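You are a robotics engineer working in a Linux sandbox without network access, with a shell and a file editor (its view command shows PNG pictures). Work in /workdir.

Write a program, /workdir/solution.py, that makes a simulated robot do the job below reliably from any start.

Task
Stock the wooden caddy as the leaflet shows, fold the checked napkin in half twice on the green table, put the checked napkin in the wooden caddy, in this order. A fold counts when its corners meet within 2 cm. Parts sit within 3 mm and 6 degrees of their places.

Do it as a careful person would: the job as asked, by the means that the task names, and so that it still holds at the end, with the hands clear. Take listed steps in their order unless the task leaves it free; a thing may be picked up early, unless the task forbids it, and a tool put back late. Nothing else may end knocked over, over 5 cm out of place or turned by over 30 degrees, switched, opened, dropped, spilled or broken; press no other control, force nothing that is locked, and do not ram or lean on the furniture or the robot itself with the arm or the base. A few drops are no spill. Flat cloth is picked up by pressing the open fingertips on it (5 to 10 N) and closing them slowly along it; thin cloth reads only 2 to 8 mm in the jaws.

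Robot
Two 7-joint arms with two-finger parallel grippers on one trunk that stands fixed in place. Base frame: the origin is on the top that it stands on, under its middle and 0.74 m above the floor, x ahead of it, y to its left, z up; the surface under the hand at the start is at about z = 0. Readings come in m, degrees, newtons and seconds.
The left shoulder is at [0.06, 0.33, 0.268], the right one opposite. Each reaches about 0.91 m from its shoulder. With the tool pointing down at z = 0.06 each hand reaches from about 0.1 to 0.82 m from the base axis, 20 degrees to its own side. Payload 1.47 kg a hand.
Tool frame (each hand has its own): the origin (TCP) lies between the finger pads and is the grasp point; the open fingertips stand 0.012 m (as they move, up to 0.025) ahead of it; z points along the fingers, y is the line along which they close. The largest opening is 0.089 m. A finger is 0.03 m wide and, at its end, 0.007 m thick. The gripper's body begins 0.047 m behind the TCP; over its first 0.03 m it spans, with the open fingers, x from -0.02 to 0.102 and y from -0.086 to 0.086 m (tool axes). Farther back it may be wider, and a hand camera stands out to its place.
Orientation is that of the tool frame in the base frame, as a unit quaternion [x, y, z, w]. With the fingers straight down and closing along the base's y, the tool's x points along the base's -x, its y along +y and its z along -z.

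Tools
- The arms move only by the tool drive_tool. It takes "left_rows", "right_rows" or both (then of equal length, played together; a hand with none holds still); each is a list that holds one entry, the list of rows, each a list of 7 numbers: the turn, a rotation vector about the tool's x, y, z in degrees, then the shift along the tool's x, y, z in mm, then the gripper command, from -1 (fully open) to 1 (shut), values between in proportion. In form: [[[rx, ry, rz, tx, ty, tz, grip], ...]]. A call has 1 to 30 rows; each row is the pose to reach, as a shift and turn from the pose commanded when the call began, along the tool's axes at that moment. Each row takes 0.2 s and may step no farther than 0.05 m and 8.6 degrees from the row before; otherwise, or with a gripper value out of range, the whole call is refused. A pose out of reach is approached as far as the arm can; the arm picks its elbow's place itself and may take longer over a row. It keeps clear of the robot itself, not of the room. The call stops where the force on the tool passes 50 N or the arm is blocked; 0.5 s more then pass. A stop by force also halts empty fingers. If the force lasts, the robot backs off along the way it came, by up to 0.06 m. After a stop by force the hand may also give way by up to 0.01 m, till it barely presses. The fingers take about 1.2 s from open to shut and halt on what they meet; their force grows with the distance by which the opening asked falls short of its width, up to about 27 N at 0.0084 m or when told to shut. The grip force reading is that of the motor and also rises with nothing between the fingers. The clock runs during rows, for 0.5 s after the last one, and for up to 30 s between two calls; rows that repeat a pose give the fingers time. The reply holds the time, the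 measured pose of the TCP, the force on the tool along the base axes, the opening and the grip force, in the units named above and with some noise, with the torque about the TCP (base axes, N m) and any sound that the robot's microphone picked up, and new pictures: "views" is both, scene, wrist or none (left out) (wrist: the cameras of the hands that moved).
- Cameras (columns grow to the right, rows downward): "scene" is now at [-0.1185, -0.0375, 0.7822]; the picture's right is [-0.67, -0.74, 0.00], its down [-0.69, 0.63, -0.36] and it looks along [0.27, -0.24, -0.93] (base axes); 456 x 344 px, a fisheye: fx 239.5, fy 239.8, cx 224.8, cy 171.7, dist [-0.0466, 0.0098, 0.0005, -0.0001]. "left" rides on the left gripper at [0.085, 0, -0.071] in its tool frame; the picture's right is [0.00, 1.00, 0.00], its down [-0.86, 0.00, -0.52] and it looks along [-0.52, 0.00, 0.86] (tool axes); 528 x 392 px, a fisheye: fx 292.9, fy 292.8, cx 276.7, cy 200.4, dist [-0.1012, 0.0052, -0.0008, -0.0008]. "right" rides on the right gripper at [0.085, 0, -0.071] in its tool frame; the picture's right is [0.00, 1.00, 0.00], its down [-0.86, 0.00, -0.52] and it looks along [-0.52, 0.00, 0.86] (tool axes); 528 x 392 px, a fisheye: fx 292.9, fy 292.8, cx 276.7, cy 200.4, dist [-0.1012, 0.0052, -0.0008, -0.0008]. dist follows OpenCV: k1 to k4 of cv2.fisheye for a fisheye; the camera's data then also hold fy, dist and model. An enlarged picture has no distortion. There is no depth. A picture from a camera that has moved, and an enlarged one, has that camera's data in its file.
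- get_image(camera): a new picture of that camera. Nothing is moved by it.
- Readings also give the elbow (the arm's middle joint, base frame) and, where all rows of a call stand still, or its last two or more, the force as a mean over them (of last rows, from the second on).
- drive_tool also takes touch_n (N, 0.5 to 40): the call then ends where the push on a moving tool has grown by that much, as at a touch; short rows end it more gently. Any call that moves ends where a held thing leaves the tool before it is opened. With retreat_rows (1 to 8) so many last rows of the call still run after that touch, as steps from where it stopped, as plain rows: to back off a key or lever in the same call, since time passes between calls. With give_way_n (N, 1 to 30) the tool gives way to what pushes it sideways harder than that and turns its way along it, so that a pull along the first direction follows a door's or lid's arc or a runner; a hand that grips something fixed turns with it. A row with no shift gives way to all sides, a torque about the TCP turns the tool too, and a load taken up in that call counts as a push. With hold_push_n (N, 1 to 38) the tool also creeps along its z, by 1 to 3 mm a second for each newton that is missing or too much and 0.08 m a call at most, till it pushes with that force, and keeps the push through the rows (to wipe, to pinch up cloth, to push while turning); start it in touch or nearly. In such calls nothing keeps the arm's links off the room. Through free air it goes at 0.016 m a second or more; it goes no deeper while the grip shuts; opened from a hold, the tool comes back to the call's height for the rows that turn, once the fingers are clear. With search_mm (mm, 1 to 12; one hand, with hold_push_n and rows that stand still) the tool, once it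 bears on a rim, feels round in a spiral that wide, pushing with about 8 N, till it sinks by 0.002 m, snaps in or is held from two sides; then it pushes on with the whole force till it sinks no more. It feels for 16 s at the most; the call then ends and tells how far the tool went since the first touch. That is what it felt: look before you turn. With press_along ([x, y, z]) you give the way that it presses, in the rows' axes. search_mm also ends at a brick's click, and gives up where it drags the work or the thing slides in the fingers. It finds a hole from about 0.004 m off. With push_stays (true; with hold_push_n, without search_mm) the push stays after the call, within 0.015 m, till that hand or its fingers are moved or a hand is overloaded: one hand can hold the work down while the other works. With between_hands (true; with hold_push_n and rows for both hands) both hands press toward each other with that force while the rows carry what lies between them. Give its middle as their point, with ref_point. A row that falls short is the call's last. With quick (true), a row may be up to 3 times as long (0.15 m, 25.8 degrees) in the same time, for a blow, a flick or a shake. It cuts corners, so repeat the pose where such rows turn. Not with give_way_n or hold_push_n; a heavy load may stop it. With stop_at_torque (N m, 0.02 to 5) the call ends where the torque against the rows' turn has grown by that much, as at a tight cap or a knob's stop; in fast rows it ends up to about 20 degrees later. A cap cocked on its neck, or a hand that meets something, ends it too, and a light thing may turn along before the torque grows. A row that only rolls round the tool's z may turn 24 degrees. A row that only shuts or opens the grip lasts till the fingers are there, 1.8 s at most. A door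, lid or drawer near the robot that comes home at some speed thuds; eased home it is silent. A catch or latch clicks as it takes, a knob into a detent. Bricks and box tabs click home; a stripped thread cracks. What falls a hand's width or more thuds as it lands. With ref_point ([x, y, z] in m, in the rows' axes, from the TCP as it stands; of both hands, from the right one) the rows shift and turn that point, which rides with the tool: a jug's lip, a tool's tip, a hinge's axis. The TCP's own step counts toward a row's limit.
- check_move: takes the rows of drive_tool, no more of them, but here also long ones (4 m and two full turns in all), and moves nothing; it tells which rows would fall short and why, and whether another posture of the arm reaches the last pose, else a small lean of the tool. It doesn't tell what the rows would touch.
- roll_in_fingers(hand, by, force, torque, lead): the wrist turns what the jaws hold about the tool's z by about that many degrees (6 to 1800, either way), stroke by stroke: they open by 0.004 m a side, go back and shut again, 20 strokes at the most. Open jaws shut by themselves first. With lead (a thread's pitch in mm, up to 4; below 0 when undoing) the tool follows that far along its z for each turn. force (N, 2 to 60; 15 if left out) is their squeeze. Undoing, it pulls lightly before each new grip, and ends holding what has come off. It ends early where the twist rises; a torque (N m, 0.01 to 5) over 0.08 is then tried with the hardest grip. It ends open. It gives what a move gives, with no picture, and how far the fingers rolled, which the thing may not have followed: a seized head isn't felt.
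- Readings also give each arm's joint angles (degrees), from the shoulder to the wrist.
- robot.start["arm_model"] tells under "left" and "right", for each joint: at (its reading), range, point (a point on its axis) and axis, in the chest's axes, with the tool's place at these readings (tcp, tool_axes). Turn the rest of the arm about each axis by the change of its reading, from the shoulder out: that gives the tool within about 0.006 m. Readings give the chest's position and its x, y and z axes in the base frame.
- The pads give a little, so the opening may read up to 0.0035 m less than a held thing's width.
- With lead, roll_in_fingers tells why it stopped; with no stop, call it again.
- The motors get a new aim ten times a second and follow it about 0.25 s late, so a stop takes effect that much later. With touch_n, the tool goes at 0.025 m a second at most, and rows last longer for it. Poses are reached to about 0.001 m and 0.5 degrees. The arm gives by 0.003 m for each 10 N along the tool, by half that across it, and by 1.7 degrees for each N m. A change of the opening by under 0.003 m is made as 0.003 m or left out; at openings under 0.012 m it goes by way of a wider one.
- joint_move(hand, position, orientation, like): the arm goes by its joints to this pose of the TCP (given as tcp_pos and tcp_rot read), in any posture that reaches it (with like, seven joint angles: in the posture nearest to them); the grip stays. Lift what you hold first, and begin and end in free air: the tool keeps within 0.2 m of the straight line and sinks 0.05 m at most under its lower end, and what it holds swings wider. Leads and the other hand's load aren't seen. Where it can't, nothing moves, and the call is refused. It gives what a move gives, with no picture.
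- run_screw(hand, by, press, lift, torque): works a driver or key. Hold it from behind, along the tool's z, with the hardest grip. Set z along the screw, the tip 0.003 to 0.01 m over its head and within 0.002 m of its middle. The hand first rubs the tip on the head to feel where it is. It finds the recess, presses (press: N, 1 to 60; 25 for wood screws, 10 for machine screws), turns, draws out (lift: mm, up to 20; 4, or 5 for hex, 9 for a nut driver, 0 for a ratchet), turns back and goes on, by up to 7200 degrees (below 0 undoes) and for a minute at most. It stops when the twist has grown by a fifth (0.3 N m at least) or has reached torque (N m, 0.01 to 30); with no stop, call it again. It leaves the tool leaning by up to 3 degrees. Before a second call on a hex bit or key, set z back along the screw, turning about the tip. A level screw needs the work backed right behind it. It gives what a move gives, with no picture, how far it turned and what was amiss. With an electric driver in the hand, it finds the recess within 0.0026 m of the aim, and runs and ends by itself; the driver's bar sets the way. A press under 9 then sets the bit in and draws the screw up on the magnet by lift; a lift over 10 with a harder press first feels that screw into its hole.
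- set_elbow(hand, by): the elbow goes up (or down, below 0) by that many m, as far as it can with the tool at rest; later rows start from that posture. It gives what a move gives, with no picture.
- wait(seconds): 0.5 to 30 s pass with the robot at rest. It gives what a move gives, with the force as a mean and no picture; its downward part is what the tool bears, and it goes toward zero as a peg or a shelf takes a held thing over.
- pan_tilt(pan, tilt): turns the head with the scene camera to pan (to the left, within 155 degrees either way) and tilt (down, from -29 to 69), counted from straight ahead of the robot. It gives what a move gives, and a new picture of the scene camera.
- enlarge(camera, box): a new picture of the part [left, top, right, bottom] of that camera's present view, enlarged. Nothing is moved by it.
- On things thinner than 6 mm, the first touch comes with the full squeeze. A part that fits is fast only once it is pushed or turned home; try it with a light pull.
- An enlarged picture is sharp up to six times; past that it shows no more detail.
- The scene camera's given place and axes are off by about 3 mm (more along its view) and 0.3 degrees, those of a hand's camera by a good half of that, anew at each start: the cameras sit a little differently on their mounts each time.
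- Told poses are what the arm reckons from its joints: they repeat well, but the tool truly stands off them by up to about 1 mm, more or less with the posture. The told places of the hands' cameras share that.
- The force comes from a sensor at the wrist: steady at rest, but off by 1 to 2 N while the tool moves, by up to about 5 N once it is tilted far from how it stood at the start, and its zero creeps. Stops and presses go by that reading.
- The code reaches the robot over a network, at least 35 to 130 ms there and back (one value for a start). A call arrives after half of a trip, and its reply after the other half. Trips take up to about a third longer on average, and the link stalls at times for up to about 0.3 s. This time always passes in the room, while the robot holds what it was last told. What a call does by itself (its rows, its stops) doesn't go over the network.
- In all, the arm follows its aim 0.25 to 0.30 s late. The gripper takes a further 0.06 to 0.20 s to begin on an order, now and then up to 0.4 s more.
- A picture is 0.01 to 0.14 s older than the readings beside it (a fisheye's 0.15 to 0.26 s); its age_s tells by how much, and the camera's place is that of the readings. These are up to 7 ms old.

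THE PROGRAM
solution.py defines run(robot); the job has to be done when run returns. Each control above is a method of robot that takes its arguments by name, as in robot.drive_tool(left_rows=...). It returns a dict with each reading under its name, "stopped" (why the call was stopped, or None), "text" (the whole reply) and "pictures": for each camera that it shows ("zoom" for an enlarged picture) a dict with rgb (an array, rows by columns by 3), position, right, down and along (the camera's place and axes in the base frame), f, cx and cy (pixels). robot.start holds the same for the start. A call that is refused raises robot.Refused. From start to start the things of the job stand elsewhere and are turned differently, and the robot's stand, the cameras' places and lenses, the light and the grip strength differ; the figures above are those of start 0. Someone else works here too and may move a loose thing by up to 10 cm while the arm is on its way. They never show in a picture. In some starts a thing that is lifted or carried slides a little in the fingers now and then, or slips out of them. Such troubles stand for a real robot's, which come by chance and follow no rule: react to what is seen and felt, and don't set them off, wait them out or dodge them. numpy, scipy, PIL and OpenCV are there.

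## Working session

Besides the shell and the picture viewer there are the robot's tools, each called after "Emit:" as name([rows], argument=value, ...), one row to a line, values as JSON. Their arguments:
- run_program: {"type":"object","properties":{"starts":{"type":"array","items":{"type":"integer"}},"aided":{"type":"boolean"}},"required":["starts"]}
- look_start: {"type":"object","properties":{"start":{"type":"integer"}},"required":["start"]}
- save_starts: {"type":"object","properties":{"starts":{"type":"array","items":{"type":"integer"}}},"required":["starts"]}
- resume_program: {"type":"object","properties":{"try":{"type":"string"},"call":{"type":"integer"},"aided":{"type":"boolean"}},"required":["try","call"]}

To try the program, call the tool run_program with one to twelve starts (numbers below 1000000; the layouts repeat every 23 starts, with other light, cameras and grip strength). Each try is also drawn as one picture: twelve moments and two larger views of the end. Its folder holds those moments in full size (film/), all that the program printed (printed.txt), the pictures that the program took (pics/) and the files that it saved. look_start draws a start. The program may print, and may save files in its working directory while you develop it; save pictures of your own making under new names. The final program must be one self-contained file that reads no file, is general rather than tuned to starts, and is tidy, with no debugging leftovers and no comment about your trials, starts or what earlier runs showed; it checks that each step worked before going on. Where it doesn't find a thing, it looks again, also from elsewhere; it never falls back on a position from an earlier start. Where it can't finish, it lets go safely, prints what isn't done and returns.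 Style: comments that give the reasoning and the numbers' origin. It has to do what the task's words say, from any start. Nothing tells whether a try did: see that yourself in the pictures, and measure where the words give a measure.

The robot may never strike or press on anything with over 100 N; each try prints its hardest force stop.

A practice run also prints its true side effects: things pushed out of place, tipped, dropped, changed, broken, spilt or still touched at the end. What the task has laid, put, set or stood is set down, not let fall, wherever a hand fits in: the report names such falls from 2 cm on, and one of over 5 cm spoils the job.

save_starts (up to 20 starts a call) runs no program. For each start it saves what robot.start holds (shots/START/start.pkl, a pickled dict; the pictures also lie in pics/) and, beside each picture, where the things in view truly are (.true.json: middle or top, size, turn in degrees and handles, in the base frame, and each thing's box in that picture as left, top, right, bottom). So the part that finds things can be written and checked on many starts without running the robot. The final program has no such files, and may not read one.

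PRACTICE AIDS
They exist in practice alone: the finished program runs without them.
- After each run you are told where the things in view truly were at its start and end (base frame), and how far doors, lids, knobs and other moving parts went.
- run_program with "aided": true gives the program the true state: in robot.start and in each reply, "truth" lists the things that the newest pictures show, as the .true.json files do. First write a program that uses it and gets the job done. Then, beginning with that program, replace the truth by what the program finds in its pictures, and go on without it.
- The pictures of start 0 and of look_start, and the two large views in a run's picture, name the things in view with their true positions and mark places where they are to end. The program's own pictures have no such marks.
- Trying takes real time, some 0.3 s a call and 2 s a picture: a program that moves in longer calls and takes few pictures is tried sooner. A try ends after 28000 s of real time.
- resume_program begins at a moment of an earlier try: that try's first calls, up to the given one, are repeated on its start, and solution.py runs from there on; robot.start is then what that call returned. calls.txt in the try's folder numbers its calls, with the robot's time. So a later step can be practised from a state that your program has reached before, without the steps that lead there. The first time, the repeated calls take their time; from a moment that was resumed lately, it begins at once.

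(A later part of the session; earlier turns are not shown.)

```bash
cd /workdir && ls && cat build.sh mk.sh mkp.sh && wc -l src/*.py && cat src/00_head.py src/10_base.py
```

```text
build.sh
dev
mk.sh
mkp.sh
pics
runs
shots
solution.py
src
start0
tmp
#!/bin/bash
cd /workdir; cat src/*.py | grep -v '# DEV$' > solution.py; python3 -c "import solution"; grep -n "note(\|stage(\|TUNE\|T('" solution.py; awk 'length>125{print "long",NR,length}' solution.py; wc solution.py
#!/bin/bash
cd /workdir; cat src/*.py dev/aid.py dev/log.py dev/$1.py > solution.py; python3 -c "import solution"
#!/bin/bash
cd /workdir; cat src/*.py dev/aid.py dev/log.py dev/$1.py > solution.py; echo "PARAM=$2" >> solution.py; python3 -c "import solution"
   10 src/00_head.py
  170 src/10_base.py
  108 src/20_view.py
  112 src/30_caddy.py
  135 src/40_bottles.py
  212 src/50_stock.py
  146 src/60_cloth.py
   91 src/70_hands.py
  457 src/80_fold.py
   23 src/90_run.py
 1464 total
"""Stocks the caddy, folds the napkin in half twice and lays it in the caddy's tray.

Everything is found in pictures, by laying its known shape on them: the caddy by its row of holes,
each bottle by its outline and colour, the napkin's corners by their pattern of checks.

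The napkin starts in a heap. Two hands take the ends of one hem and let it hang flat. A fold is made by
trailing the lower half onto the table, measuring its corners, and bringing the held ones onto them.

Lengths are in metres, angles in degrees, forces in newtons; points are in the base frame.
"""
from contextlib import suppress
from itertools import chain

import cv2
import numpy as np
from scipy.optimize import least_squares
from scipy.spatial.transform import Rotation as Rot

# ---------------------------------------------------------------------------
# The robot (figures from its data sheet unless said otherwise)
# ---------------------------------------------------------------------------
HANDS = ("left", "right")
SIDE = {"left": 1, "right": -1}
SHOULDER = {"left": np.array([0.06, 0.33, 0.0]), "right": np.array([0.06, -0.33, 0.0])}
MAST = np.zeros(3)     # it carries the head
UP = np.array([0.0, 0.0, 1.0])
FULL_OPEN = 0.089
TIP = 0.025            # nearly shut fingertips stand this far ahead of the TCP
ROW_TURN = 7.5         # degrees a row, under the limit of 8.6


class Trouble(Exception):
    """A step can't be finished; the text says what is wrong."""


def unit(v):
    v = np.asarray(v, float)
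    return v / np.linalg.norm(v, axis=-1, keepdims=True)


def at(p, z=0.0):
    """The point p, set to the height z."""
    return np.array([p[0], p[1], z], float)


def way(degrees):
    """Level unit vector with that heading."""
    return np.array([np.cos(np.radians(degrees)), np.sin(np.radians(degrees)), 0.0])


def heading(v):
    return np.degrees(np.arctan2(v[1], v[0]))


def wrap(degrees):
    return (degrees + 180) % 360 - 180


def left_of(v):
    return np.cross(UP, v)


def apart(p, q):
    """Level distance."""
    return float(np.hypot(p[0] - q[0], p[1] - q[1]))


def down(facing):
    """Fingers straight down; the hand's camera stands behind them and looks along `facing`."""
    return Rot.from_euler("z", heading(facing), degrees=True) * Rot.from_euler("y", 180, degrees=True)


def lean(rot, toward, degrees):
    """That orientation with the hand's body leaning toward a level direction."""
    return Rot.from_rotvec(left_of(unit(toward)) * np.radians(degrees)) * rot


def by_tip(point, rot):
    """Pose of the TCP that puts the fingertips at that point."""
    return np.asarray(point, float) - rot.apply([0, 0, TIP]), rot


class Rig:
    """Moves the arms through poses given in the base frame and keeps the newest readings."""

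    def __init__(self, robot):
        self.robot = robot
        self.read = dict(robot.start)
        self.opening = {hand: FULL_OPEN for hand in HANDS}     # as last commanded

    def call(self, tool, **arguments):
        try:
            reply = getattr(self.robot, tool)(**arguments)
        except self.robot.Refused as refusal:
            raise Trouble(f"the robot refuses a {tool}: {refusal}")
        self.read.update(reply)
        return reply

    def pos(self, hand):
        return np.array(self.read[hand + "_tcp_pos"])

    def rot(self, hand):
        return Rot.from_quat(self.read[hand + "_tcp_rot"])

    def tip(self, hand):
        return self.pos(hand) + self.rot(hand).apply([0, 0, TIP])

    def facing(self, hand):
        return unit(at(self.rot(hand).apply([-1, 0, 0])))

    def width(self, hand):
        return self.read[hand + "_gripper_width"]

    def force(self, hand):
        return np.array(self.read[hand + "_force"])

    def torque(self, hand):
        return np.array(self.read[hand + "_wrist_torque"])

    def play(self, paths, **options):
        """Runs rows of (position, orientation, opening) per hand; returns why it stopped, or None.

        Rows count from the commanded pose. Taking the measured pose for it makes
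        each call take out the following error that the one before left."""
        count = max(map(len, paths.values()))
        base = {hand: (self.pos(hand), self.rot(hand)) for hand in paths}
        for first in range(0, count, 30):
            if any(np.linalg.norm(self.pos(hand) - base[hand][0]) > 0.01 for hand in paths):
                return "a hand doesn't reach its place"     # a row out of reach has ended the call before
            rows = {}
            for hand, path in paths.items():
                part = (path + path[-1:] * (count - len(path)))[first:first + 30]
                origin, back = base[hand][0], base[hand][1].inv()
                rows[hand + "_rows"] = [[np.r_[(back * rot).as_rotvec(degrees=True), 1000 * back.apply(pos - origin),
                                               1 - 2 * opening / FULL_OPEN].tolist() for pos, rot, opening in part]]
                base[hand], self.opening[hand] = part[-1][:2], part[-1][2]
            stopped = self.call("drive_tool", views="none", **rows, **options)["stopped"]
            if stopped:
                return stopped
        return None

    def move(self, routes, step=0.04, opening=None, rest=0, **options):
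        """Takes the hands in step along straight lines through their lists of (position, orientation)."""
        paths = {hand: [] for hand in routes}
        now = {hand: (self.pos(hand), self.rot(hand)) for hand in routes}
        for goals in zip(*routes.values()):
            legs = {hand: (pos - now[hand][0], (now[hand][1].inv() * rot).as_rotvec())
                    for hand, (pos, rot) in zip(routes, goals)}
            count = max(int(max(np.linalg.norm(shift) / step, np.degrees(np.linalg.norm(turn)) / ROW_TURN)) + 1
                        for shift, turn in legs.values())
            for hand, (shift, turn) in legs.items():
                paths[hand] += [(now[hand][0] + shift * part, now[hand][1] * Rot.from_rotvec(turn * part),
                                 self.opening[hand] if opening is None else opening)
                                for part in np.arange(1, count + 1) / count]
            now = dict(zip(routes, goals))
        return self.play({hand: path + path[-1:] * rest for hand, path in paths.items()}, **options)

    def go(self, hand, pos, rot=None, **options):
        return self.move({hand: [(pos, self.rot(hand) if rot is None else rot)]}, **options)

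    def shift(self, hands, by, **options):
        return self.move({hand: [(self.pos(hand) + by, self.rot(hand))] for hand in hands}, **options)

    def stay(self, hand, rows=1, opening=None, **options):
        opening = self.opening[hand] if opening is None else opening
        return self.play({hand: [(self.pos(hand), self.rot(hand), opening)] * rows}, **options)

    @staticmethod
    def wrist_angle(hand, pos, facing):
        """The last joint's angle with the tool down and the elbow straight above the arm's line."""
        return wrap(SIDE[hand] * (heading(facing) - heading(pos - SHOULDER[hand]) - 180))

    def swing(self, hand, pos, facing, aside=0):
        """A move by the joints into the elbow-up posture, which unwinds the wrist if need be.

        Straight moves let the elbow drift, at last into a joint's end. `aside` turns it outward, in degrees."""
        like = [aside - SIDE[hand] * heading(pos - SHOULDER[hand]), 10, -aside, 110, 0, 60,
                self.wrist_angle(hand, pos, facing)]
        return self.call("joint_move", hand=hand, position=pos.tolist(), like=[float(a) for a in like],
                         orientation=down(facing).as_quat().tolist())["stopped"]
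```

```bash
cd /workdir && cat src/80_fold.py
```

```text
class Folder(ClothHands):
    """Spreads the napkin, folds it twice and lays it in the caddy's tray.

    It works in a lane beside the caddy that runs `out` to the table's edge; `side` is to the left of that."""

    LET_OUT = ClothHands.BITE - ClothHands.PLEAT_LOSS
    DROP = NAPKIN - LET_OUT                 # how far the napkin hangs from the fingertips
    HANDS_APART = 0.128                     # back to back, their bodies touch at about 0.118 m
    INSET = 0.025                           # of a pinch from the corner; from nearer, the corner curls when let go

    def __init__(self, place):
        super().__init__(place)
        self.near, self.far = HANDS[::-1] if place.caddy.middle[1] < 0 else HANDS       # to the caddy
        edge, self.out = self.find_edge()
        self.side = left_of(self.out)
        self.lead = SIDE[self.near] * self.side                                         # toward the caddy
        # The lane's middle at the edge. Hanging cloth billows, so it keeps 27 mm from the caddy's wall.
        self.brink = (edge @ self.out) * self.out + (
            place.caddy.tray @ self.lead - TRAY_SIZE[0] / 2 - WALL - 0.027 - NAPKIN / 2) * self.lead
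        self.way_back = None                                # the points through which to lay what hangs back down

    def find_napkin(self):
        """The napkin's outline, and the head's view that shows it."""
        self.place.park()
        for pose in self.place.HEAD_POSES:
            view = self.place.look_with_head(*pose)
            outline = napkin_outline(view, Grid([0.35, 0, 0.005], (0.55, 0.8), 0.003))
            if outline is not None:
                return outline, view
        raise Trouble("I can't find the napkin")

    def find_edge(self):
        """A point on the table's edge beyond the napkin, and the way out there."""
        outline, whole = self.find_napkin()
        for view in chain([whole], (self.place.look_with_head(*pose) for pose in self.place.HEAD_POSES)):
            edge = table_edge(view, outline.mean(0))
            if edge:
                return edge
        raise Trouble("I can't see the table's edge")

    def survey(self, around, z=0.004):
        """The rectangle round the folded napkin, from the near hand right above it."""
        for _ in range(4):
            view = self.look_at(self.near, around, -self.out, 0.17)
            outline = napkin_outline(view, Grid(at(around, z), 0.3, 0.001))
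            if outline is None:
                around = self.find_napkin()[0].mean(0)
                continue
            patch = Patch(outline, self.lead)
            if apart(patch.middle, around) < 0.025:         # else the picture may cut it off
                note('patch', patch)  # DEV
                return patch
            around = patch.middle
        raise Trouble("I can't see the whole napkin from above")

    def find_corners(self):
        """The flat corners that the head sees, the plainest first."""
        outline, whole = self.find_napkin()
        pixels = whole.pixels(outline)
        box = np.clip([pixels.min(0) - 20, pixels.max(0) + 20], 0, whole.tone.shape[1::-1]).astype(int)
        view = View(self.rig.call("enlarge", camera="scene", box=box.ravel().tolist())["pictures"]["zoom"])
        return search_corners(view, at(outline.min(0) + outline.max(0), 0.004) / 2, 0.7 * np.ptp(outline, axis=0).max(),
                              range(0, 360, 6), 2, 0.002)

    @staticmethod
    def hems(hand, corner):
        """Directions from a corner that the hand is to take: along the hem to be held, and along the side."""
        return (corner.first, corner.second)[::SIDE[hand]]

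    def facing(self, hand, corner):
        """Along the held hem, from the right hand to the left."""
        return -SIDE[hand] * self.hems(hand, corner)[0]

    def choose_pair(self, corners):
        """Two corners {hand: corner} at the ends of one hem, which the stripes tell, with room for both hands."""
        def suits(hand, corner):
            return abs(self.rig.wrist_angle(hand, corner.point, self.facing(hand, corner))) < 165

        pairs = [(left.misfit + right.misfit, left, right) for left in corners for right in corners
                 if left.stripes == (right.stripes[1], 1 - right.stripes[0]) and left.point[1] - right.point[1] > 0.18
                 and suits("left", left) and suits("right", right)]
        return dict(zip(HANDS, min(pairs, key=lambda pair: pair[0])[1:])) if pairs else None

    def approach(self, hand, corner):
        """Comes from in front with the elbow turned outward: folded up tight, it would stick out behind."""
        ahead = unit(at(corner.point - SHOULDER[hand] + [0.2, 0, 0]))
        with suppress(Trouble):                             # close to the other hand, only straight moves are allowed
            self.rig.swing(hand, at(corner.point + 0.1 * ahead, 0.17), self.facing(hand, corner), 30 * (hand == self.near))

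    def inspect(self, hand, corner):
        """The corner as measured from close by, and whether its pattern shows it flat as far in as the fingers go."""
        view = self.look_at(hand, corner.inside(CHECK), self.facing(hand, corner))
        corner = measure_corner(view, corner.point, corner.first, 0.02, 2, stripes=[corner.stripes])
        wider = measure_corner(view, corner.point, corner.first, 0.003, 4, 4, stripes=[corner.stripes])
        note('corner', hand, corner.point, corner.misfit, wider.point, wider.misfit)  # DEV
        if corner.misfit > 0.8:
            raise Trouble("the napkin's corner isn't where I saw it")
        return (wider, True) if wider.misfit < 0.5 else (corner, False)

    def smooth(self, hand, corner, spot, by):
        """Drags the cloth at a spot near the corner, unless the hand would have no room where the corner goes."""
        keep_off = [(SHOULDER[hand], 0.19), (MAST, 0.12)] + [(self.place.caddy.hole(n), 0.11) for n in range(HOLES)]
        if any(apart(corner.point + by, point) < room for point, room in keep_off):
            return False
        self.rub(hand, spot, self.facing(hand, corner), by)
        corner.point = corner.point + by
        return True

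    def draw_out(self, hand, corner):
        """Draws the corner away from the rest, a bite's length at a time, till no pleat crosses it."""
        for drags_left in (2, 1, 0):
            corner, flat = self.inspect(hand, corner)
            if flat or not drags_left or not self.smooth(hand, corner, corner.inside(CHECK),
                                                         -self.BITE * self.hems(hand, corner)[1]):
                return corner, flat

    def snagged(self, hand, corner):
        """Whether the cloth stands up behind the inner finger; it should slope down from the pinch and hide the table.

        Only the right hand's camera stands outside the side hem, where that shows."""
        along, inward = self.hems(hand, corner)
        behind = lattice([self.rig.tip(hand) - self.INSET * along + 0.022 * inward], span(along, 0.003, 3), span(inward, 0.012, 25))
        note('snag', '%.2f' % cloth_share(self.place.look(hand), behind)) if hand == "right" else 0  # DEV
        return hand == "right" and cloth_share(self.place.look(hand), behind) < 0.4

    def take_corner(self, hand, corner, spread):
        """Drawing out raises a ridge toward the corner, which can snag on the fingers; spreading the side smooths it."""
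        for tries_left in (2, 1, 0):
            if spread:
                along, inward = self.hems(hand, corner)
                self.smooth(hand, corner, corner.point + 0.012 * along + 0.065 * inward, -0.012 * along)
            corner, _ = self.inspect(hand, corner)
            along, inward = self.hems(hand, corner)
            self.pinch({hand: (corner.point + self.INSET * along, self.facing(hand, corner), -inward)})
            self.rig.shift([hand], 0.012 * UP, rest=1)
            doubled = self.rig.width(hand) > self.ONE_LAYER
            spread = self.holds(hand) and tries_left and self.snagged(hand, corner)
            if self.holds(hand) and not doubled and not spread:
                return
            self.let_out([hand], -inward)
            if doubled:
                corner, spread = self.draw_out(hand, corner)
        raise Trouble("I can't pinch a single corner of the napkin")

    def stretch(self):
        """Draws the held hem taut, to about 1 N; returns its length between the hands."""
        rig = self.rig

        def pull():
            return (rig.force("right") - rig.force("left")) @ self.side / 2

        slack = pull()
        while pull() - slack < 0.75 and apart(rig.pos("left"), rig.pos("right")) < NAPKIN + 0.01:
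            rig.move({hand: [(rig.pos(hand) + 0.004 * SIDE[hand] * self.side, rig.rot(hand))] for hand in HANDS})
        width = apart(rig.pos("left"), rig.pos("right")) - 0.002 * (pull() - slack)   # the arms give 2 mm a newton
        self.grips = {hand: (SIDE[hand] * width / 2 * self.side, down(self.side)) for hand in HANDS}
        note('width', width)  # DEV
        return width

    def hang_up(self, width):
        """Lifts the held corners and brings them over the lane, that far apart."""
        rig, routes = self.rig, {}
        self.grips = {hand: (SIDE[hand] * width / 2 * self.side, down(self.side)) for hand in HANDS}
        # Heaped near the edge and with its hem drawn out, it can be taken up again.
        self.way_back = self.lane([(-0.06, self.DROP + 0.03), (-0.06, self.DROP - 0.08), (0, 0.15), (-0.06, 0.08),
                                   (-0.11, 0.035), (-0.17, 0.03)])
        for hand in HANDS:
            tip, turn = rig.tip(hand), heading(rig.facing(hand))
            goal = self.brink - 0.075 * self.out + self.grips[hand][0]
            routes[hand] = [(at(tip + part * (goal - tip), z),
                             down(way(turn + min(1, 1.6 * part) * wrap(heading(self.side) - turn))))
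                            for part, z in ((0.15, 0.12), (0.35, 0.25), (1, 0.36))]
        self.tips(routes, step=0.03)

    def lane(self, way_points):
        """Points over the lane's middle, from (distance beyond the table's edge, height)."""
        return [at(self.brink + far * self.out, z) for far, z in way_points]

    def take_hem(self):
        """Ends with the napkin hanging from a taut hem."""
        corners = self.choose_pair(self.find_corners())
        if not corners:
            raise Trouble("I can't see two corners of one hem")
        flat = {}
        for hand in (self.near, self.far):
            self.approach(hand, corners[hand])
            corners[hand], flat[hand] = self.draw_out(hand, corners[hand])
        for hand in (self.far, self.near):
            self.take_corner(hand, corners[hand], spread=flat[hand])
        self.red_hem = corners["left"].stripes[0]
        self.red_side = {"left": corners["left"].stripes[1], "right": corners["right"].stripes[0]}
        self.hang_up(0.24)
        if abs(self.stretch() - (NAPKIN - 2 * self.INSET + 0.006)) > 0.015:      # stretched by 6 mm
            raise Trouble("the hands don't hold the two ends of one hem")

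    def lay_half(self):
        """Lays the hanging napkin's lower half on the table; returns its corners, seen to lie flat."""
        drop = self.DROP
        # Hung beyond the table's edge and drawn in over it, the cloth is brushed free of folds.
        comb = [(0.025, drop + 0.045), (0.025, drop - 0.065), (-0.045, drop - 0.08), (-0.175, 0.145), (-0.285, 0.10)]
        for brushing in (comb, []):
            self.carry(self.lane(brushing + [(-0.27, 0.25), (-0.28, drop + 0.03)]), rest=5)
            # Set down at a shallow angle, its hem trails rather than tucks under. It is drawn on till
            # the spine lies just inside the edge; then the hands come back to look.
            self.carry(self.lane([(-0.26, drop + 0.005), (-0.15, drop - 0.035), (-0.04, 0.17), (0.065, 0.10),
                                  (-0.02, 0.125)]), rest=2)
            free, flat = {}, True
            for hand in HANDS:
                due = self.brink - 0.19 * self.out + SIDE[hand] * NAPKIN / 2 * self.side
                free[hand] = corner_between(self.place.look(hand), due, [(-SIDE[hand] * self.side, 1 - self.red_hem),
                                                                         (self.out, self.red_side[hand])], 0.03)
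                note('free', hand, free[hand].point, free[hand].misfit, free[hand].stripes, mm(free[hand].point - due))  # DEV
                flat &= free[hand].misfit < 0.65 and abs((free[hand].point - due) @ self.out) < 0.014
            stage('laid')  # DEV
            if TUNE.get('force', 0): flat = False; TUNE['force'] -= 1  # DEV
            if flat:
                return {hand: at(corner.point) for hand, corner in free.items()}
            self.carry(self.lane([(-0.08, 0.22), (-0.12, drop + 0.045)]))
        raise Trouble("the napkin doesn't hang flat from the fingers")

    def bring_over(self, point, ahead, turn):
        """Ends a fold. Let go from 3 cm, the pleat opens in the air; from lower it jams, standing on its edge."""
        self.carry([at(point - short * ahead, z) for short, z in ((0.07, 0.09), (0.025, 0.045), (0, 0.03))], turn, 0.02, rest=1)
        self.let_out(HANDS, ahead)

    def fold_once(self):
        """Brings the held hem over onto the free one; returns the middle of the strip."""
        self.take_hem()
        free = self.lay_half()
        hem = free["left"] - free["right"]
        turn = Rot.from_euler("z", heading(hem) - heading(self.side), degrees=True)
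        middle, out = free["right"] + hem / 2, turn.apply(self.out)
        # Set back by 6 mm at the end to be pinched next, the top layer leaves the lower one to the outer fingers.
        self.bring_over(middle + (self.LET_OUT - 0.002) * out + 0.006 * self.lead, -out, turn)
        stage('fold1')  # DEV
        return middle + NAPKIN / 4 * out

    def end_corners(self, guesses, inward, back, reach):
        """The outline's corners at an end of the strip, which points `back`."""
        corners = {}
        for hand, guess in guesses.items():
            corner = corner_between(self.place.look(hand), guess, [(inward[hand], None), (-back, None)], reach, 2)
            note('end', hand, corner.point, corner.misfit, mm(corner.point - guess))  # DEV
            if corner.misfit > 0.55:                        # a straight edge would give 0.67
                raise Trouble("the end of the strip isn't where it should be")
            corners[hand] = at(corner.point)
        return corners

    def take_end(self, ends, inward, back):
        """Both hands pinch both layers at the strip's end; returns where its corners were."""
        rig, near, far = self.rig, self.near, self.far
        for _ in range(3):
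            self.tips({hand: [(at(ends[hand] - 0.02 * back + 0.01 * inward[hand], 0.07), down(inward[hand]))]
                       for hand in HANDS}, rest=2, opening=0.08)
            ends = self.end_corners(ends, inward, back, 0.02)
            # A rounded end of the spine makes the strip seem narrower than it is.
            ends[far] = ends[far] + max(0, NAPKIN / 2 - 0.005 - apart(ends[near], ends[far])) * inward[near]
            spare = apart(ends[near], ends[far]) - self.HANDS_APART
            # The spine is clamped first. Else the lower layer slides sideways round it instead of rising.
            insets = {far: min(CHECK, spare - CHECK), near: CHECK}
            self.pinch({hand: (ends[hand] + inset * inward[hand], inward[hand], back) for hand, inset in insets.items()},
                       layers=2)
            rig.shift(HANDS, 0.02 * UP, rest=1)
            # A layer that has stayed on the table sticks out beyond the outer finger.
            beyond = at(ends[near] - 0.012 * back + 0.015 * inward[near], 0.002) + level_shifts(0.004, 5)
            left_over = cloth_share(self.place.look(near), beyond)
            note('over', '%.2f' % left_over); stage('pinched2')  # DEV
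            # Two pleats read 3 to 6 mm. From 8 mm on the cloth is wedged crosswise, and a layer will drop out.
            if left_over < 0.15 and self.ONE_LAYER < rig.width(near) < 0.008 and self.holds(far):
                return ends
            self.let_out(HANDS, back)
            stage('again')  # DEV
        raise Trouble("I can't pinch both layers at the end of the strip")

    def lay_end(self, ends, inward, back):
        """Hangs the strip up and trails its lower half onto the table, the other way up.

        Returns the corners of that end, and by how much its lower layer sticks out at the open side."""
        rig, near, drop, out = self.rig, self.near, self.DROP, inward[self.near]
        middle = at(rig.tip("left") + rig.tip("right")) / 2
        self.grips = {hand: (at(rig.tip(hand) - middle), down(inward[hand])) for hand in HANDS}
        due = {hand: ends[hand] - 0.118 * back for hand in HANDS}       # that far the way below drags it

        def along(way_points):
            return [at(middle - ahead * back, z) for ahead, z in way_points]

        self.way_back = along([(0.345, drop + 0.045), (0.335, drop), (0.24, drop - 0.04), (0.14, 0.16), (0.06, 0.07),
                               (0.02, 0.03)])
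        self.carry(along([(0.015, 0.05), (0.04, 0.2)]))
        # The layers settle a little better each time that they hang.
        for allowed in (0.005, 0.007, 0.009, 0.011, 0.012):
            self.carry(along([(0, drop + 0.03)]), rest=5)
            stage('hung')  # DEV
            self.carry(along([(0.02, drop + 0.005), (0.14, drop - 0.035), (0.25, 0.17), (0.345, 0.10), (0.26, 0.125)]), rest=2)
            free = self.end_corners(due, inward, back, 0.035)
            view = self.place.look(near)
            # Only its pattern shows the top layer's corner, which lies somewhere inside the outline's.
            top = corner_between(view, free[near] + 0.01 * (out - back),
                                 [(-back, 1 - self.red_hem), (out, self.red_side[near])], 0.014, 4, 8, rim=0)
            free[near] = at(top.point)
            beside = lattice([top.point], np.linspace(-0.04, -0.02, 5)[:, None] * back, np.linspace(-0.04, 0, 81)[:, None] * out)
            stray = 0.04 * cloth_share(view, beside)
            note('top', near, top.point, top.misfit, at(due[near] - top.point)); note('stray', '%.1f' % (stray * 1000)); stage('laid2')  # DEV
            if stray < allowed and top.misfit < 0.65 and max(apart(free[hand], due[hand]) for hand in HANDS) < 0.03:
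                return free, stray
            self.carry(along([(0.2, 0.2), (0.1, drop + 0.03)]))
        raise Trouble("the strip doesn't lie flat")

    def survey_strip(self, around):
        """Clears the hands from the first fold and measures it."""
        rig, near, far = self.rig, self.near, self.far
        raised = {hand: (at(rig.tip(hand), max(0.14, rig.tip(hand)[2])), rig.rot(hand)) for hand in HANDS}
        self.tips({far: [raised[far], (at(around + 0.26 * self.out - 0.06 * self.lead, 0.17), down(-self.lead))],
                   near: [raised[near], (at(around, 0.17), down(-self.out))]})
        rig.swing(far, at(around + 0.24 * self.out - 0.1 * self.lead, 0.2), -self.out)
        return self.survey(around)

    def fold_again(self, strip):
        """Like the first fold, from the strip's far end; returns the middle of the packet."""
        rig, near, far = self.rig, self.near, self.far
        back = -strip.along
        out = left_of(back) * np.sign(left_of(back) @ self.out)
        inward = {near: out, far: -out}                     # back to back, the hands' bodies have room
        ends = {hand: strip.middle + NAPKIN / 2 * back - strip.size[1] / 2 * inward[hand] for hand in HANDS}
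        rig.swing(near, at(ends[near] - 0.08 * back + 0.02 * out, 0.2), out, 30)
        ends = self.take_end(ends, inward, back)
        free, stray = self.lay_end(ends, inward, back)
        turn = Rot.from_euler("z", heading(free[far] - free[near]) - heading(ends[far] - ends[near]), degrees=True)
        ahead, out = turn.apply(back), turn.apply(out)
        # The held corners land 12 mm beside the fingertips and 39 mm ahead; they go midway between the two below.
        tip = free[near] + (0.012 - stray / 2) * out - 0.039 * ahead
        self.bring_over(tip - turn.apply(self.grips[near][0]), ahead, turn)
        stage('fold2')  # DEV
        self.tips({far: [(at(rig.tip(far) + 0.15 * out, 0.17), down(-out))]})
        around = (free[near] + free[far]) / 2 - NAPKIN / 4 * ahead
        rig.go(near, at(rig.pos(near), 0.22))
        rig.swing(near, at(around, 0.2), -self.out)
        return around

    def put_down(self):
        """Trails what hangs from the hands back onto the lane, the way up that it was, and lets go."""
        rig = self.rig
        if len(self.grips) == 2:
            for point in [at((rig.tip("left") + rig.tip("right")) / 2, self.DROP + 0.045)] + self.way_back:
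                with suppress(Trouble):                     # whatever goes wrong, the way leads on down to the table
                    self.carry([point])
            self.let_out(HANDS, unit(at(self.way_back[-1] - self.way_back[0])))
        self.grips = {}
        rig.play({hand: [(rig.pos(hand), rig.rot(hand), 0.05)] * 4 for hand in HANDS})
        self.place.park()

    def open_out(self, around):
        """Undoes the first fold. Fingers that both stand on the strip gather its top layer alone."""
        rig, out = self.rig, self.out
        rig.swing(self.near, at(around, 0.22), -out)
        strip = self.survey(around)
        for hand in (self.near, self.far):
            along = -SIDE[hand] * self.side
            corner = strip.outline[np.argmin(strip.outline @ (0.5 * along + out))]
            rig.swing(hand, at(corner + 0.1 * out, 0.19), self.side, 30 * (hand == self.near))
            for depth in (0.03, 0.02, 0.04):
                view = self.look_at(hand, corner + CHECK * (along + out), self.side)
                corner = corner_between(view, corner, [(along, None), (out, None)], 0.02, 2).point
                self.pinch({hand: (corner + 0.03 * along + depth * out, self.side, -out)})
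                stage('opening')  # DEV
                if self.holds(hand) and rig.width(hand) < self.ONE_LAYER:
                    break
                rig.shift([hand], 0.02 * UP)
                self.let_out([hand], -out)
            else:
                raise Trouble("I can't open the napkin out again")
        self.hang_up(0.24)
        self.stretch()
        self.put_down()
        stage('opened')  # DEV

    def fold(self):
        """Folds twice, going back a step where one goes wrong; returns the middle of the packet."""
        middle, askew = None, False
        for attempts_left in reversed(range(5)):
            try:
                if askew:
                    self.open_out(middle)
                    middle, askew = None, False
                if middle is None:
                    middle = self.fold_once()
                strip = self.survey_strip(middle)
                # Layers that miss each other by 2 cm make the outline that much longer, or half as much wider.
                # The spine's loop stands up at the ends, which adds 1 cm to the length in the picture.
                askew = np.any(np.abs(strip.size - [NAPKIN + 0.01, NAPKIN / 2]) > [0.02, 0.01]) or strip.filled < 0.87
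                if askew:
                    raise Trouble("the corners of the first fold don't meet")
                return self.fold_again(strip)
            except Trouble as trouble:
                note('AFRESH', trouble)  # DEV
                if not attempts_left:
                    raise
                self.put_down()

    def look_at_tray(self):
        """A view of the caddy from above, which also tells where it stands now."""
        place = self.place
        for aside in (0, 0.08, -0.08):
            view = self.look_at(self.near, place.caddy.tray + aside * place.caddy.along, -self.out, 0.2)
            caddy = find_tray(view, place.caddy)
            if caddy:
                note('tray', mm(caddy.tray - place.caddy.tray), '%.1f' % (heading(caddy.along) - heading(place.caddy.along)))  # DEV
                place.caddy = caddy
                return view
        raise Trouble("I can't see the caddy's tray")

    def take_packet(self, around, bite):
        """Pinches its crease, which encloses all its layers; returns the way out there."""
        hand = self.near
        # Toward the closed side, the spine keeps the sheets from sliding on each other.
        for aside in (0.03, 0.045, 0.015, 0.055):
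            packet = self.survey(around, 0.006)
            if packet.size.max() > NAPKIN / 2 + 0.035:
                raise Trouble("the napkin has come unfolded")
            around, lead = packet.middle, packet.along
            facing = left_of(lead) * -np.sign(left_of(lead) @ self.out)
            spot = around - aside * facing
            self.pinch({hand: (spot + packet.reach(spot, lead) * lead, facing, lead)}, bite, 4)
            self.place.look(hand); stage('pinched')  # DEV
            if self.rig.width(hand) > 0.004:                # less is the outer sheet alone
                # Trailed, it swings a third of the way into line behind the pinch.
                self.grips = {hand: (-2 / 3 * aside * facing, down(facing))}
                return lead
            self.rig.shift([hand], 0.02 * UP)
            self.let_out([hand], lead, bite)
            stage('again2')  # DEV
        raise Trouble("I can't pinch all the layers of the folded napkin")

    def stow(self, around):
        """Trails the packet over the caddy's wall into the tray."""
        place, hand, bite = self.place, self.near, 0.06
        self.look_at_tray()
        lead = self.take_packet(around, bite)
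        self.rig.shift([hand], 0.01 * lead + 0.04 * UP, step=0.025)
        # The pleat, let out, brings the packet's middle onto the tray's.
        into = place.caddy.along * np.sign(place.caddy.along @ lead)
        end = place.caddy.tray + (NAPKIN / 4 - bite + self.PLEAT_LOSS) * into
        turn = Rot.from_euler("z", heading(into) - heading(lead), degrees=True)
        self.carry([at(end - short * into, z) for short, z in ((0.235, 0.075), (0.145, 0.075), (0.06, 0.05), (0, 0.02))],
                   turn, 0.02, rest=2)
        self.let_out([hand], into, bite)
        stage('tray')  # DEV
        view, caddy = self.look_at_tray(), place.caddy
        outline = napkin_outline(view, Grid(at(caddy.tray, 0.012), 0.25, 0.001))
        note('room', mm(outline.mean(0) - caddy.tray), np.round(1000 * (np.array(TRAY_SIZE) / 2 - np.abs((outline - caddy.tray) @ np.array([caddy.along, caddy.front]).T).max(0))), Patch(outline, into).size.round(3))  # DEV
        if outline is None or np.any(np.abs((outline - caddy.tray) @ np.array([caddy.along, caddy.front]).T)
                                     > np.array(TRAY_SIZE) / 2 + WALL):
            raise Trouble("the napkin doesn't lie within the tray")
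        if Patch(outline, into).size.max() > NAPKIN / 2 + 0.035:
            raise Trouble("the napkin has come unfolded")
```

```bash
cd /workdir && cat src/70_hands.py src/90_run.py src/50_stock.py
```

```text
class ClothHands:
    """The ways in which the hands take hold of cloth, carry it and let it go."""

    BITE = 0.04            # cloth gathered in a pinch; much less springs out from between the pads
    PLEAT_LOSS = 0.008     # of the bite, what doesn't come to lie beyond the fingertips when it is let out
    NARROW = 0.013         # the fingers make smaller openings only by way of wider ones
    ONE_LAYER = 0.0028     # a pleat of one layer reads 1.6 to 2.5 mm in the jaws, an empty grip 0

    def __init__(self, place):
        self.place, self.rig = place, place.rig
        self.grips = {}                                     # hand: (fingertips from the carried point, orientation)

    def tips(self, routes, **options):
        """Takes the fingertips through lists of (point, orientation)."""
        stopped = self.rig.move({hand: [by_tip(*pose) for pose in route] for hand, route in routes.items()}, **options)
        if stopped or any(np.linalg.norm(self.rig.tip(hand) - route[-1][0]) > 0.015 for hand, route in routes.items()):
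            raise Trouble(stopped or "a hand doesn't reach its place")

    def look_at(self, hand, spot, facing, height=0.07):
        """A view from nearly straight above the spot, with the fingers out of the way."""
        self.tips({hand: [(at(spot, height) + 0.01 * facing, down(facing))]}, rest=2, opening=0.08)
        return self.place.look(hand)

    def holds(self, hand):
        return 0.0009 < self.rig.width(hand) < 0.02

    def pinch(self, hems, bite=BITE, layers=1, push=8):
        """Gathers all the layers at {hand: (point of a hem, facing, way out there)} and lifts them off the table.

        The outer finger starts on the bare table and sweeps the cloth against the inner one, which
        stands higher by the cloth's thickness. If either bears no load, a layer slips under it;
        so the hand leans till the push acts midway between them. Hands close in the given order."""
        rig, wide = self.rig, bite + 0.006
        rise = dict.fromkeys(hems, 0.0009 + 0.0004 * layers)

        def rot(hand, opening):
            _, facing, out = hems[hand]
            return lean(down(facing), out, min(12, np.degrees(rise[hand] / (opening + 0.009))))

        self.tips({hand: [(at(point + (wide / 2 - bite) * out, z), rot(hand, wide)) for z in (0.06, 0.025, 0.009)]
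                   for hand, (point, _, out) in hems.items()}, opening=wide, rest=2)
        free = {hand: (rig.force(hand), rig.torque(hand)) for hand in hems}
        log = {hand: [] for hand in hems}  # DEV
        for count in (8, 4, 4, 4, 4, 4):
            rig.play({hand: [(*by_tip(rig.tip(hand), rot(hand, wide)), wide)] * count for hand in hems}, hold_push_n=push)
            even = True
            for hand, (_, _, out) in hems.items():
                force, torque = rig.force(hand) - free[hand][0], rig.torque(hand) - free[hand][1]
                outward = -(torque @ left_of(out) + TIP * force @ out) / max(force[2], 4)
                log[hand] += [outward, 0]  # DEV
                if abs(outward) > 0.2 * wide:
                    rise[hand] -= 0.03 * outward            # 1 mm of rise shifts the push by about 30 mm
                    even = False
            if even:
                break
        paths, waiting = {}, 0
        for hand, (_, _, out) in hems.items():
            tip, give = rig.tip(hand), rig.rot(hand) * rot(hand, wide).inv()
            rows = [(*by_tip(tip - (wide - opening) / 2 * out, give * rot(hand, opening)), opening)
                    for opening in np.linspace(wide, self.NARROW, int(wide / 0.0045))]
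            paths[hand] = rows[:1] * waiting + rows[1:] + [(*rows[-1][:2], 0)] * 2
            waiting = len(paths[hand]) + 1
        rig.play(paths, hold_push_n=push)
        self.tips({hand: [(at(rig.tip(hand), 0.01), down(facing))] for hand, (_, facing, _) in hems.items()})
        for hand in hems: note('pinch', hand, rig.width(hand), log[hand], rise[hand])  # DEV

    def rub(self, hand, spot, facing, by):
        """Drags the cloth by that much under the fingertips, which press with 3 N."""
        rig = self.rig
        self.tips({hand: [(at(spot, z), down(facing)) for z in (0.05, 0.02, 0.008)]}, opening=self.NARROW)
        rig.stay(hand, 7, hold_push_n=3)
        rig.shift([hand], by, step=0.008, hold_push_n=3)
        rig.shift([hand], 0.05 * UP)

    def carry(self, route, turn=Rot.identity(), step=0.025, **options):
        """Takes the grips, as one body, through a list of points; a list of turns goes with it row by row."""
        turns = [turn] * len(route) if isinstance(turn, Rot) else turn
        self.tips({hand: [(point + each.apply(offset), each * rot) for point, each in zip(route, turns)]
                   for hand, (offset, rot) in self.grips.items()}, step=step, **options)
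        if not all(map(self.holds, self.grips)):
            raise Trouble("the napkin has slipped out of the fingers")

    def let_out(self, hands, lead, bite=BITE):
        """Opens with the inner fingers standing still, which lets the pleats out the way they came."""
        rig, wide = self.rig, bite + 0.01
        rig.play({hand: [(rig.pos(hand) + opening / 2 * lead, rig.rot(hand), opening)
                         for opening in [*np.linspace(self.NARROW, wide, 5), wide, wide]] for hand in hands})
        self.grips = {hand: grip for hand, grip in self.grips.items() if hand not in hands}
        self.rig.shift(hands, 0.06 * UP)


def run(robot):
    place, worker = Workplace(robot), None
    todo = [f"stocking the {kind.name}" for kind in LEAFLET] + ["folding the napkin", "putting the napkin in the caddy"]
    try:
        place.unfold_arms()
        place.find_caddy()
        worker = Stocker(place)
        worker.calibrate()
        for number, kind in enumerate(LEAFLET):
            worker.stock(kind, number)
            todo.pop(0)
        worker = Folder(place)
        packet = worker.fold()
        todo.pop(0)
        worker.stow(packet)
        print("Done: the caddy is stocked, and the napkin lies in it, folded twice.")
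    except Trouble as trouble:
        print(f"I have to stop: {trouble}. Not done: {', '.join(todo)}.")
        if worker:
            with suppress(Trouble):
                worker.put_down()


class Workplace:
    """What the steps share: the arms, the cameras and where the caddy was last seen."""

    # Out of the head camera's way and over free table, clear of the leaflet's height (0.265 m) on the right.
    PARK = {"left": np.array([0.36, 0.30, 0.24]), "right": np.array([0.42, -0.36, 0.34])}
    HEAD_POSES = [(0, 69), (-50, 60), (50, 60), (-100, 60), (100, 60)]      # the first covers both arms' reach

    def __init__(self, robot):
        self.rig = Rig(robot)
        self.mount = {hand: np.zeros(6) for hand in HANDS}
        self.caddy = None

    def look(self, hand):
        return View(self.rig.call("get_image", camera=hand)["pictures"][hand]).remount(self.mount[hand])

    def look_with_head(self, pan, tilt):
        self.rig.call("pan_tilt", pan=pan, tilt=tilt)
        self.rig.call("wait", seconds=0.5)                  # pictures lag, and the head has to be at rest
        return View(self.rig.call("get_image", camera="scene")["pictures"]["scene"])

    def unfold_arms(self):
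        """From any posture into the elbow-up one. A joint move may sag by 5 cm, so it starts high."""
        self.rig.move({hand: [(at(self.rig.pos(hand), 0.38), self.rig.rot(hand))] for hand in HANDS})
        for hand in HANDS:
            self.rig.swing(hand, at(self.PARK[hand], 0.38), way(180))

    def park(self):
        """Up till the fingertips clear the bottles, then by the joints, since the wrists may have to unwind."""
        rig = self.rig
        rig.move({hand: [(at(rig.pos(hand), max(0.22, rig.pos(hand)[2])), rig.rot(hand))] for hand in HANDS})
        if apart(rig.pos("left"), rig.pos("right")) < 0.3:  # too near each other to turn
            first = min(HANDS, key=lambda hand: apart(rig.pos(hand), self.PARK[hand]))
            rig.go(first, self.PARK[first])
        for hand in HANDS:
            rig.swing(hand, self.PARK[hand], way(150))

    def find_caddy(self, first=0):
        """Finds the caddy by its empty holes, to about a centimetre."""
        roughly = self.caddy and self.caddy.along
        reach = Grid([0.35, 0, BLOCK_TOP], (0.55, 0.8), 0.002)
        views = chain(map(self.look, HANDS[::-1] if self.caddy else ()),
                      (self.look_with_head(*pose) for pose in self.HEAD_POSES), map(self.look, HANDS))
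        for view in views:
            caddy = search_caddy(view, reach, first, roughly)
            if caddy:
                self.caddy = caddy
                return
        raise Trouble("I can't find the caddy's holes")


class Stocker:
    """Puts the seven things in their holes with the hand on the caddy's side."""

    GRIP = 0.056           # TCP above the foot: the gripper's body then clears the 0.101 m tall neighbours
    HOVER = 0.16           # open fingertips pass over the bottles
    CARRY = 0.205          # a held bottle passes over them even after sliding by 4 cm
    SURVEY = 0.28

    def __init__(self, place):
        self.place, self.rig = place, place.rig
        self.hand = "right" if place.caddy.middle[1] < 0 else "left"
        self.standing = {}                                  # kind: foot, of those not yet stocked

    @property
    def facing(self):
        """The camera then stands over the empty holes, and the fingers close across the row."""
        return -self.place.caddy.along

    def view_from(self, pos, facing=None, **options):
        self.rig.go(self.hand, pos, down(self.facing if facing is None else facing), rest=2, **options)
        return self.place.look(self.hand)

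    def calibrate(self):
        """The holes leave 1 mm of play, less than the hand camera's error; so that is measured first."""
        place = self.place
        for _ in range(3):
            spot, sightings = at(place.caddy.middle, 0.22), []
            for facing in (-self.facing, self.facing):
                self.rig.swing(self.hand, at(spot, 0.28), facing)
                view = self.view_from(spot, facing)
                sightings.append((view, measure_holes(view, place.caddy)))
            if all(len(centres) >= 3 for _, centres in sightings):
                place.mount[self.hand] = fit_mount(sightings, place.caddy)
                place.caddy = place.caddy.fitted({**sightings[0][1], **sightings[1][1]})
                return
            self.rig.go(self.hand, place.PARK[self.hand])
            place.find_caddy()
        raise Trouble("I can't see the caddy's holes from close by")

    def survey(self, kind, attempt):
        """Looks from above for all that is still to stock, around the caddy until `kind` shows."""
        caddy = self.place.caddy
        todo = LEAFLET[LEAFLET.index(kind):]
        spots = [caddy.tray + far * caddy.along + side * caddy.front
                 for far in (-0.2, -0.1, 0.05, 0.2) for side in (-0.04, 0.08)]
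        for spot in np.roll(spots, -attempt, 0):
            if 0.25 < apart(spot, SHOULDER[self.hand]) < 0.7:
                self.rig.go(self.hand, at(self.rig.pos(self.hand), self.SURVEY))
                found = search_bottles(self.view_from(at(spot, self.SURVEY)), todo, spot, 0.24)
                self.standing = {each: foot for each, (foot, rating) in found.items() if rating > 0.25}
                if kind in self.standing:
                    return

    def grip_facing(self, kind):
        """A turn of the hand at which the open fingers, 5 cm to each side with their links, have room."""
        foot = self.standing[kind]
        others = np.array([at(p - foot) for each, p in self.standing.items() if each is not kind] + [[1, 1, 0]])

        def room(facing):
            return np.hypot(others @ facing, np.maximum(np.abs(others @ left_of(facing)) - 0.045, 0)).min()

        facings = [way(heading(self.facing) + turn) for turn in (0, 20, -20, 40, -40, 60, -60, 80, -80, 100, -100)]
        return max((f for f in facings if abs(self.rig.wrist_angle(self.hand, foot, f)) < 165),
                   key=lambda facing: min(room(facing), 0.03))

    def locate(self, kind):
        """Ends with the open hand over the thing, just seen there; returns its foot."""
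        for attempt in range(8):
            if kind not in self.standing:
                self.survey(kind, attempt)
                if kind not in self.standing:
                    break
            guess, facing = self.standing[kind], self.grip_facing(kind)
            over = at(guess, self.HOVER)
            views = [self.view_from(over + ahead * facing, facing, opening=0.055) for ahead in (0.06, 0)]
            foot, rating = search_bottles(views[1], [kind], guess, 0.04)[kind]
            if rating < 0.28:
                del self.standing[kind]
                continue
            self.standing[kind] = foot = snap_bottle(views, kind, foot)
            if apart(foot, guess) < 0.012:                  # else it has been moved, maybe between the views
                return foot
        raise Trouble(f"I can't find the {kind.name} standing anywhere")

    def holds(self):
        """Body or, after a slide, shoulder."""
        return 0.014 < self.rig.width(self.hand) < 0.034

    def pick(self, kind):
        rig, hand = self.rig, self.hand
        foot = self.locate(kind)
        rig.go(hand, at(foot, self.HOVER - 0.02))
        rig.go(hand, foot + self.GRIP * UP, touch_n=6)
        if rig.pos(hand)[2] < foot[2] + self.GRIP + 0.004:  # nothing was in the fingers' way
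            rig.stay(hand, opening=0)
            if self.holds() and not rig.go(hand, at(foot, self.CARRY)) and self.holds():
                return True
        self.withdraw()
        return False

    def withdraw(self):
        self.rig.stay(self.hand, opening=0.048)
        self.rig.go(self.hand, at(self.rig.pos(self.hand), max(self.HOVER, self.rig.pos(self.hand)[2])))

    def insert(self, kind, number):
        """Sets the held thing down on the floor of its hole; False if it left the hand on the way."""
        place, rig, hand = self.place, self.rig, self.hand
        for _ in range(6):
            rig.go(hand, at(rig.pos(hand), self.CARRY))
            view = self.view_from(at(place.caddy.hole(number), self.CARRY))
            if not self.holds():
                return False
            centres = measure_holes(view, place.caddy, number)
            if number not in centres:
                rig.go(hand, at(place.caddy.middle, self.SURVEY), rest=2)
                place.find_caddy(number)
                continue
            place.caddy = place.caddy.fitted(centres)
            foot = held_foot(view, kind, rig.pos(hand), rig.rot(hand))
            rot = down(self.facing)
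            seat = at(place.caddy.hole(number), HOLE_FLOOR) - rot.apply(foot)
            # The second, short move takes out what the first leaves over.
            rig.go(hand, at(seat, 0.14), rot)
            rig.go(hand, at(seat, 0.135), rot)
            rig.go(hand, seat - 0.007 * UP, rot, touch_n=5)
            halfway = seat[2] + (BLOCK_TOP - HOLE_FLOOR) / 2
            if self.holds() and rig.pos(hand)[2] > halfway:             # it stands on the rim
                rig.stay(hand, 3, hold_push_n=5, search_mm=4)
            if self.holds() and rig.pos(hand)[2] < halfway:
                return True
        raise Trouble(f"the {kind.name} won't go into its hole")

    def stands_in_hole(self, kind, number):
        """From above, its top hides the hole's wooden floor, and the caddy is still where it was."""
        caddy = self.place.caddy
        hole = caddy.hole(number)
        view = self.view_from(at(hole, self.CARRY) + 0.05 * self.facing)
        top = view.sample(at(hole, HOLE_FLOOR + kind.profile[-1, 0]) + level_shifts(0.004, 5))
        block = view.sample(hole + lattice(span(caddy.front, 0.018, 2), span(caddy.along, 0.015, 2)))
        note('stands', woodness(top).mean(), woodness(block).mean(), len(measure_holes(view, caddy, number + 1)))  # DEV
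        return woodness(top).mean() < 0.3 < woodness(block).mean() and (
            number == HOLES - 1 or number + 1 in measure_holes(view, caddy, number + 1))

    def stock(self, kind, number):
        for _ in range(6):
            if self.pick(kind):
                seated = self.insert(kind, number)
                self.withdraw()
                del self.standing[kind]
                if seated and self.stands_in_hole(kind, number):
                    return
        raise Trouble(f"I can't get the {kind.name} into its hole")

    def put_down(self):
        """Stands a thing that is still in the hand on the tray's floor."""
        if self.holds() and self.rig.opening[self.hand] == 0:
            self.rig.move({self.hand: [(at(spot, self.CARRY), down(self.facing))
                                       for spot in (self.rig.pos(self.hand), self.place.caddy.tray)]})
            self.rig.go(self.hand, self.place.caddy.tray + (self.GRIP - 0.01) * UP, touch_n=5)
        self.withdraw()
```

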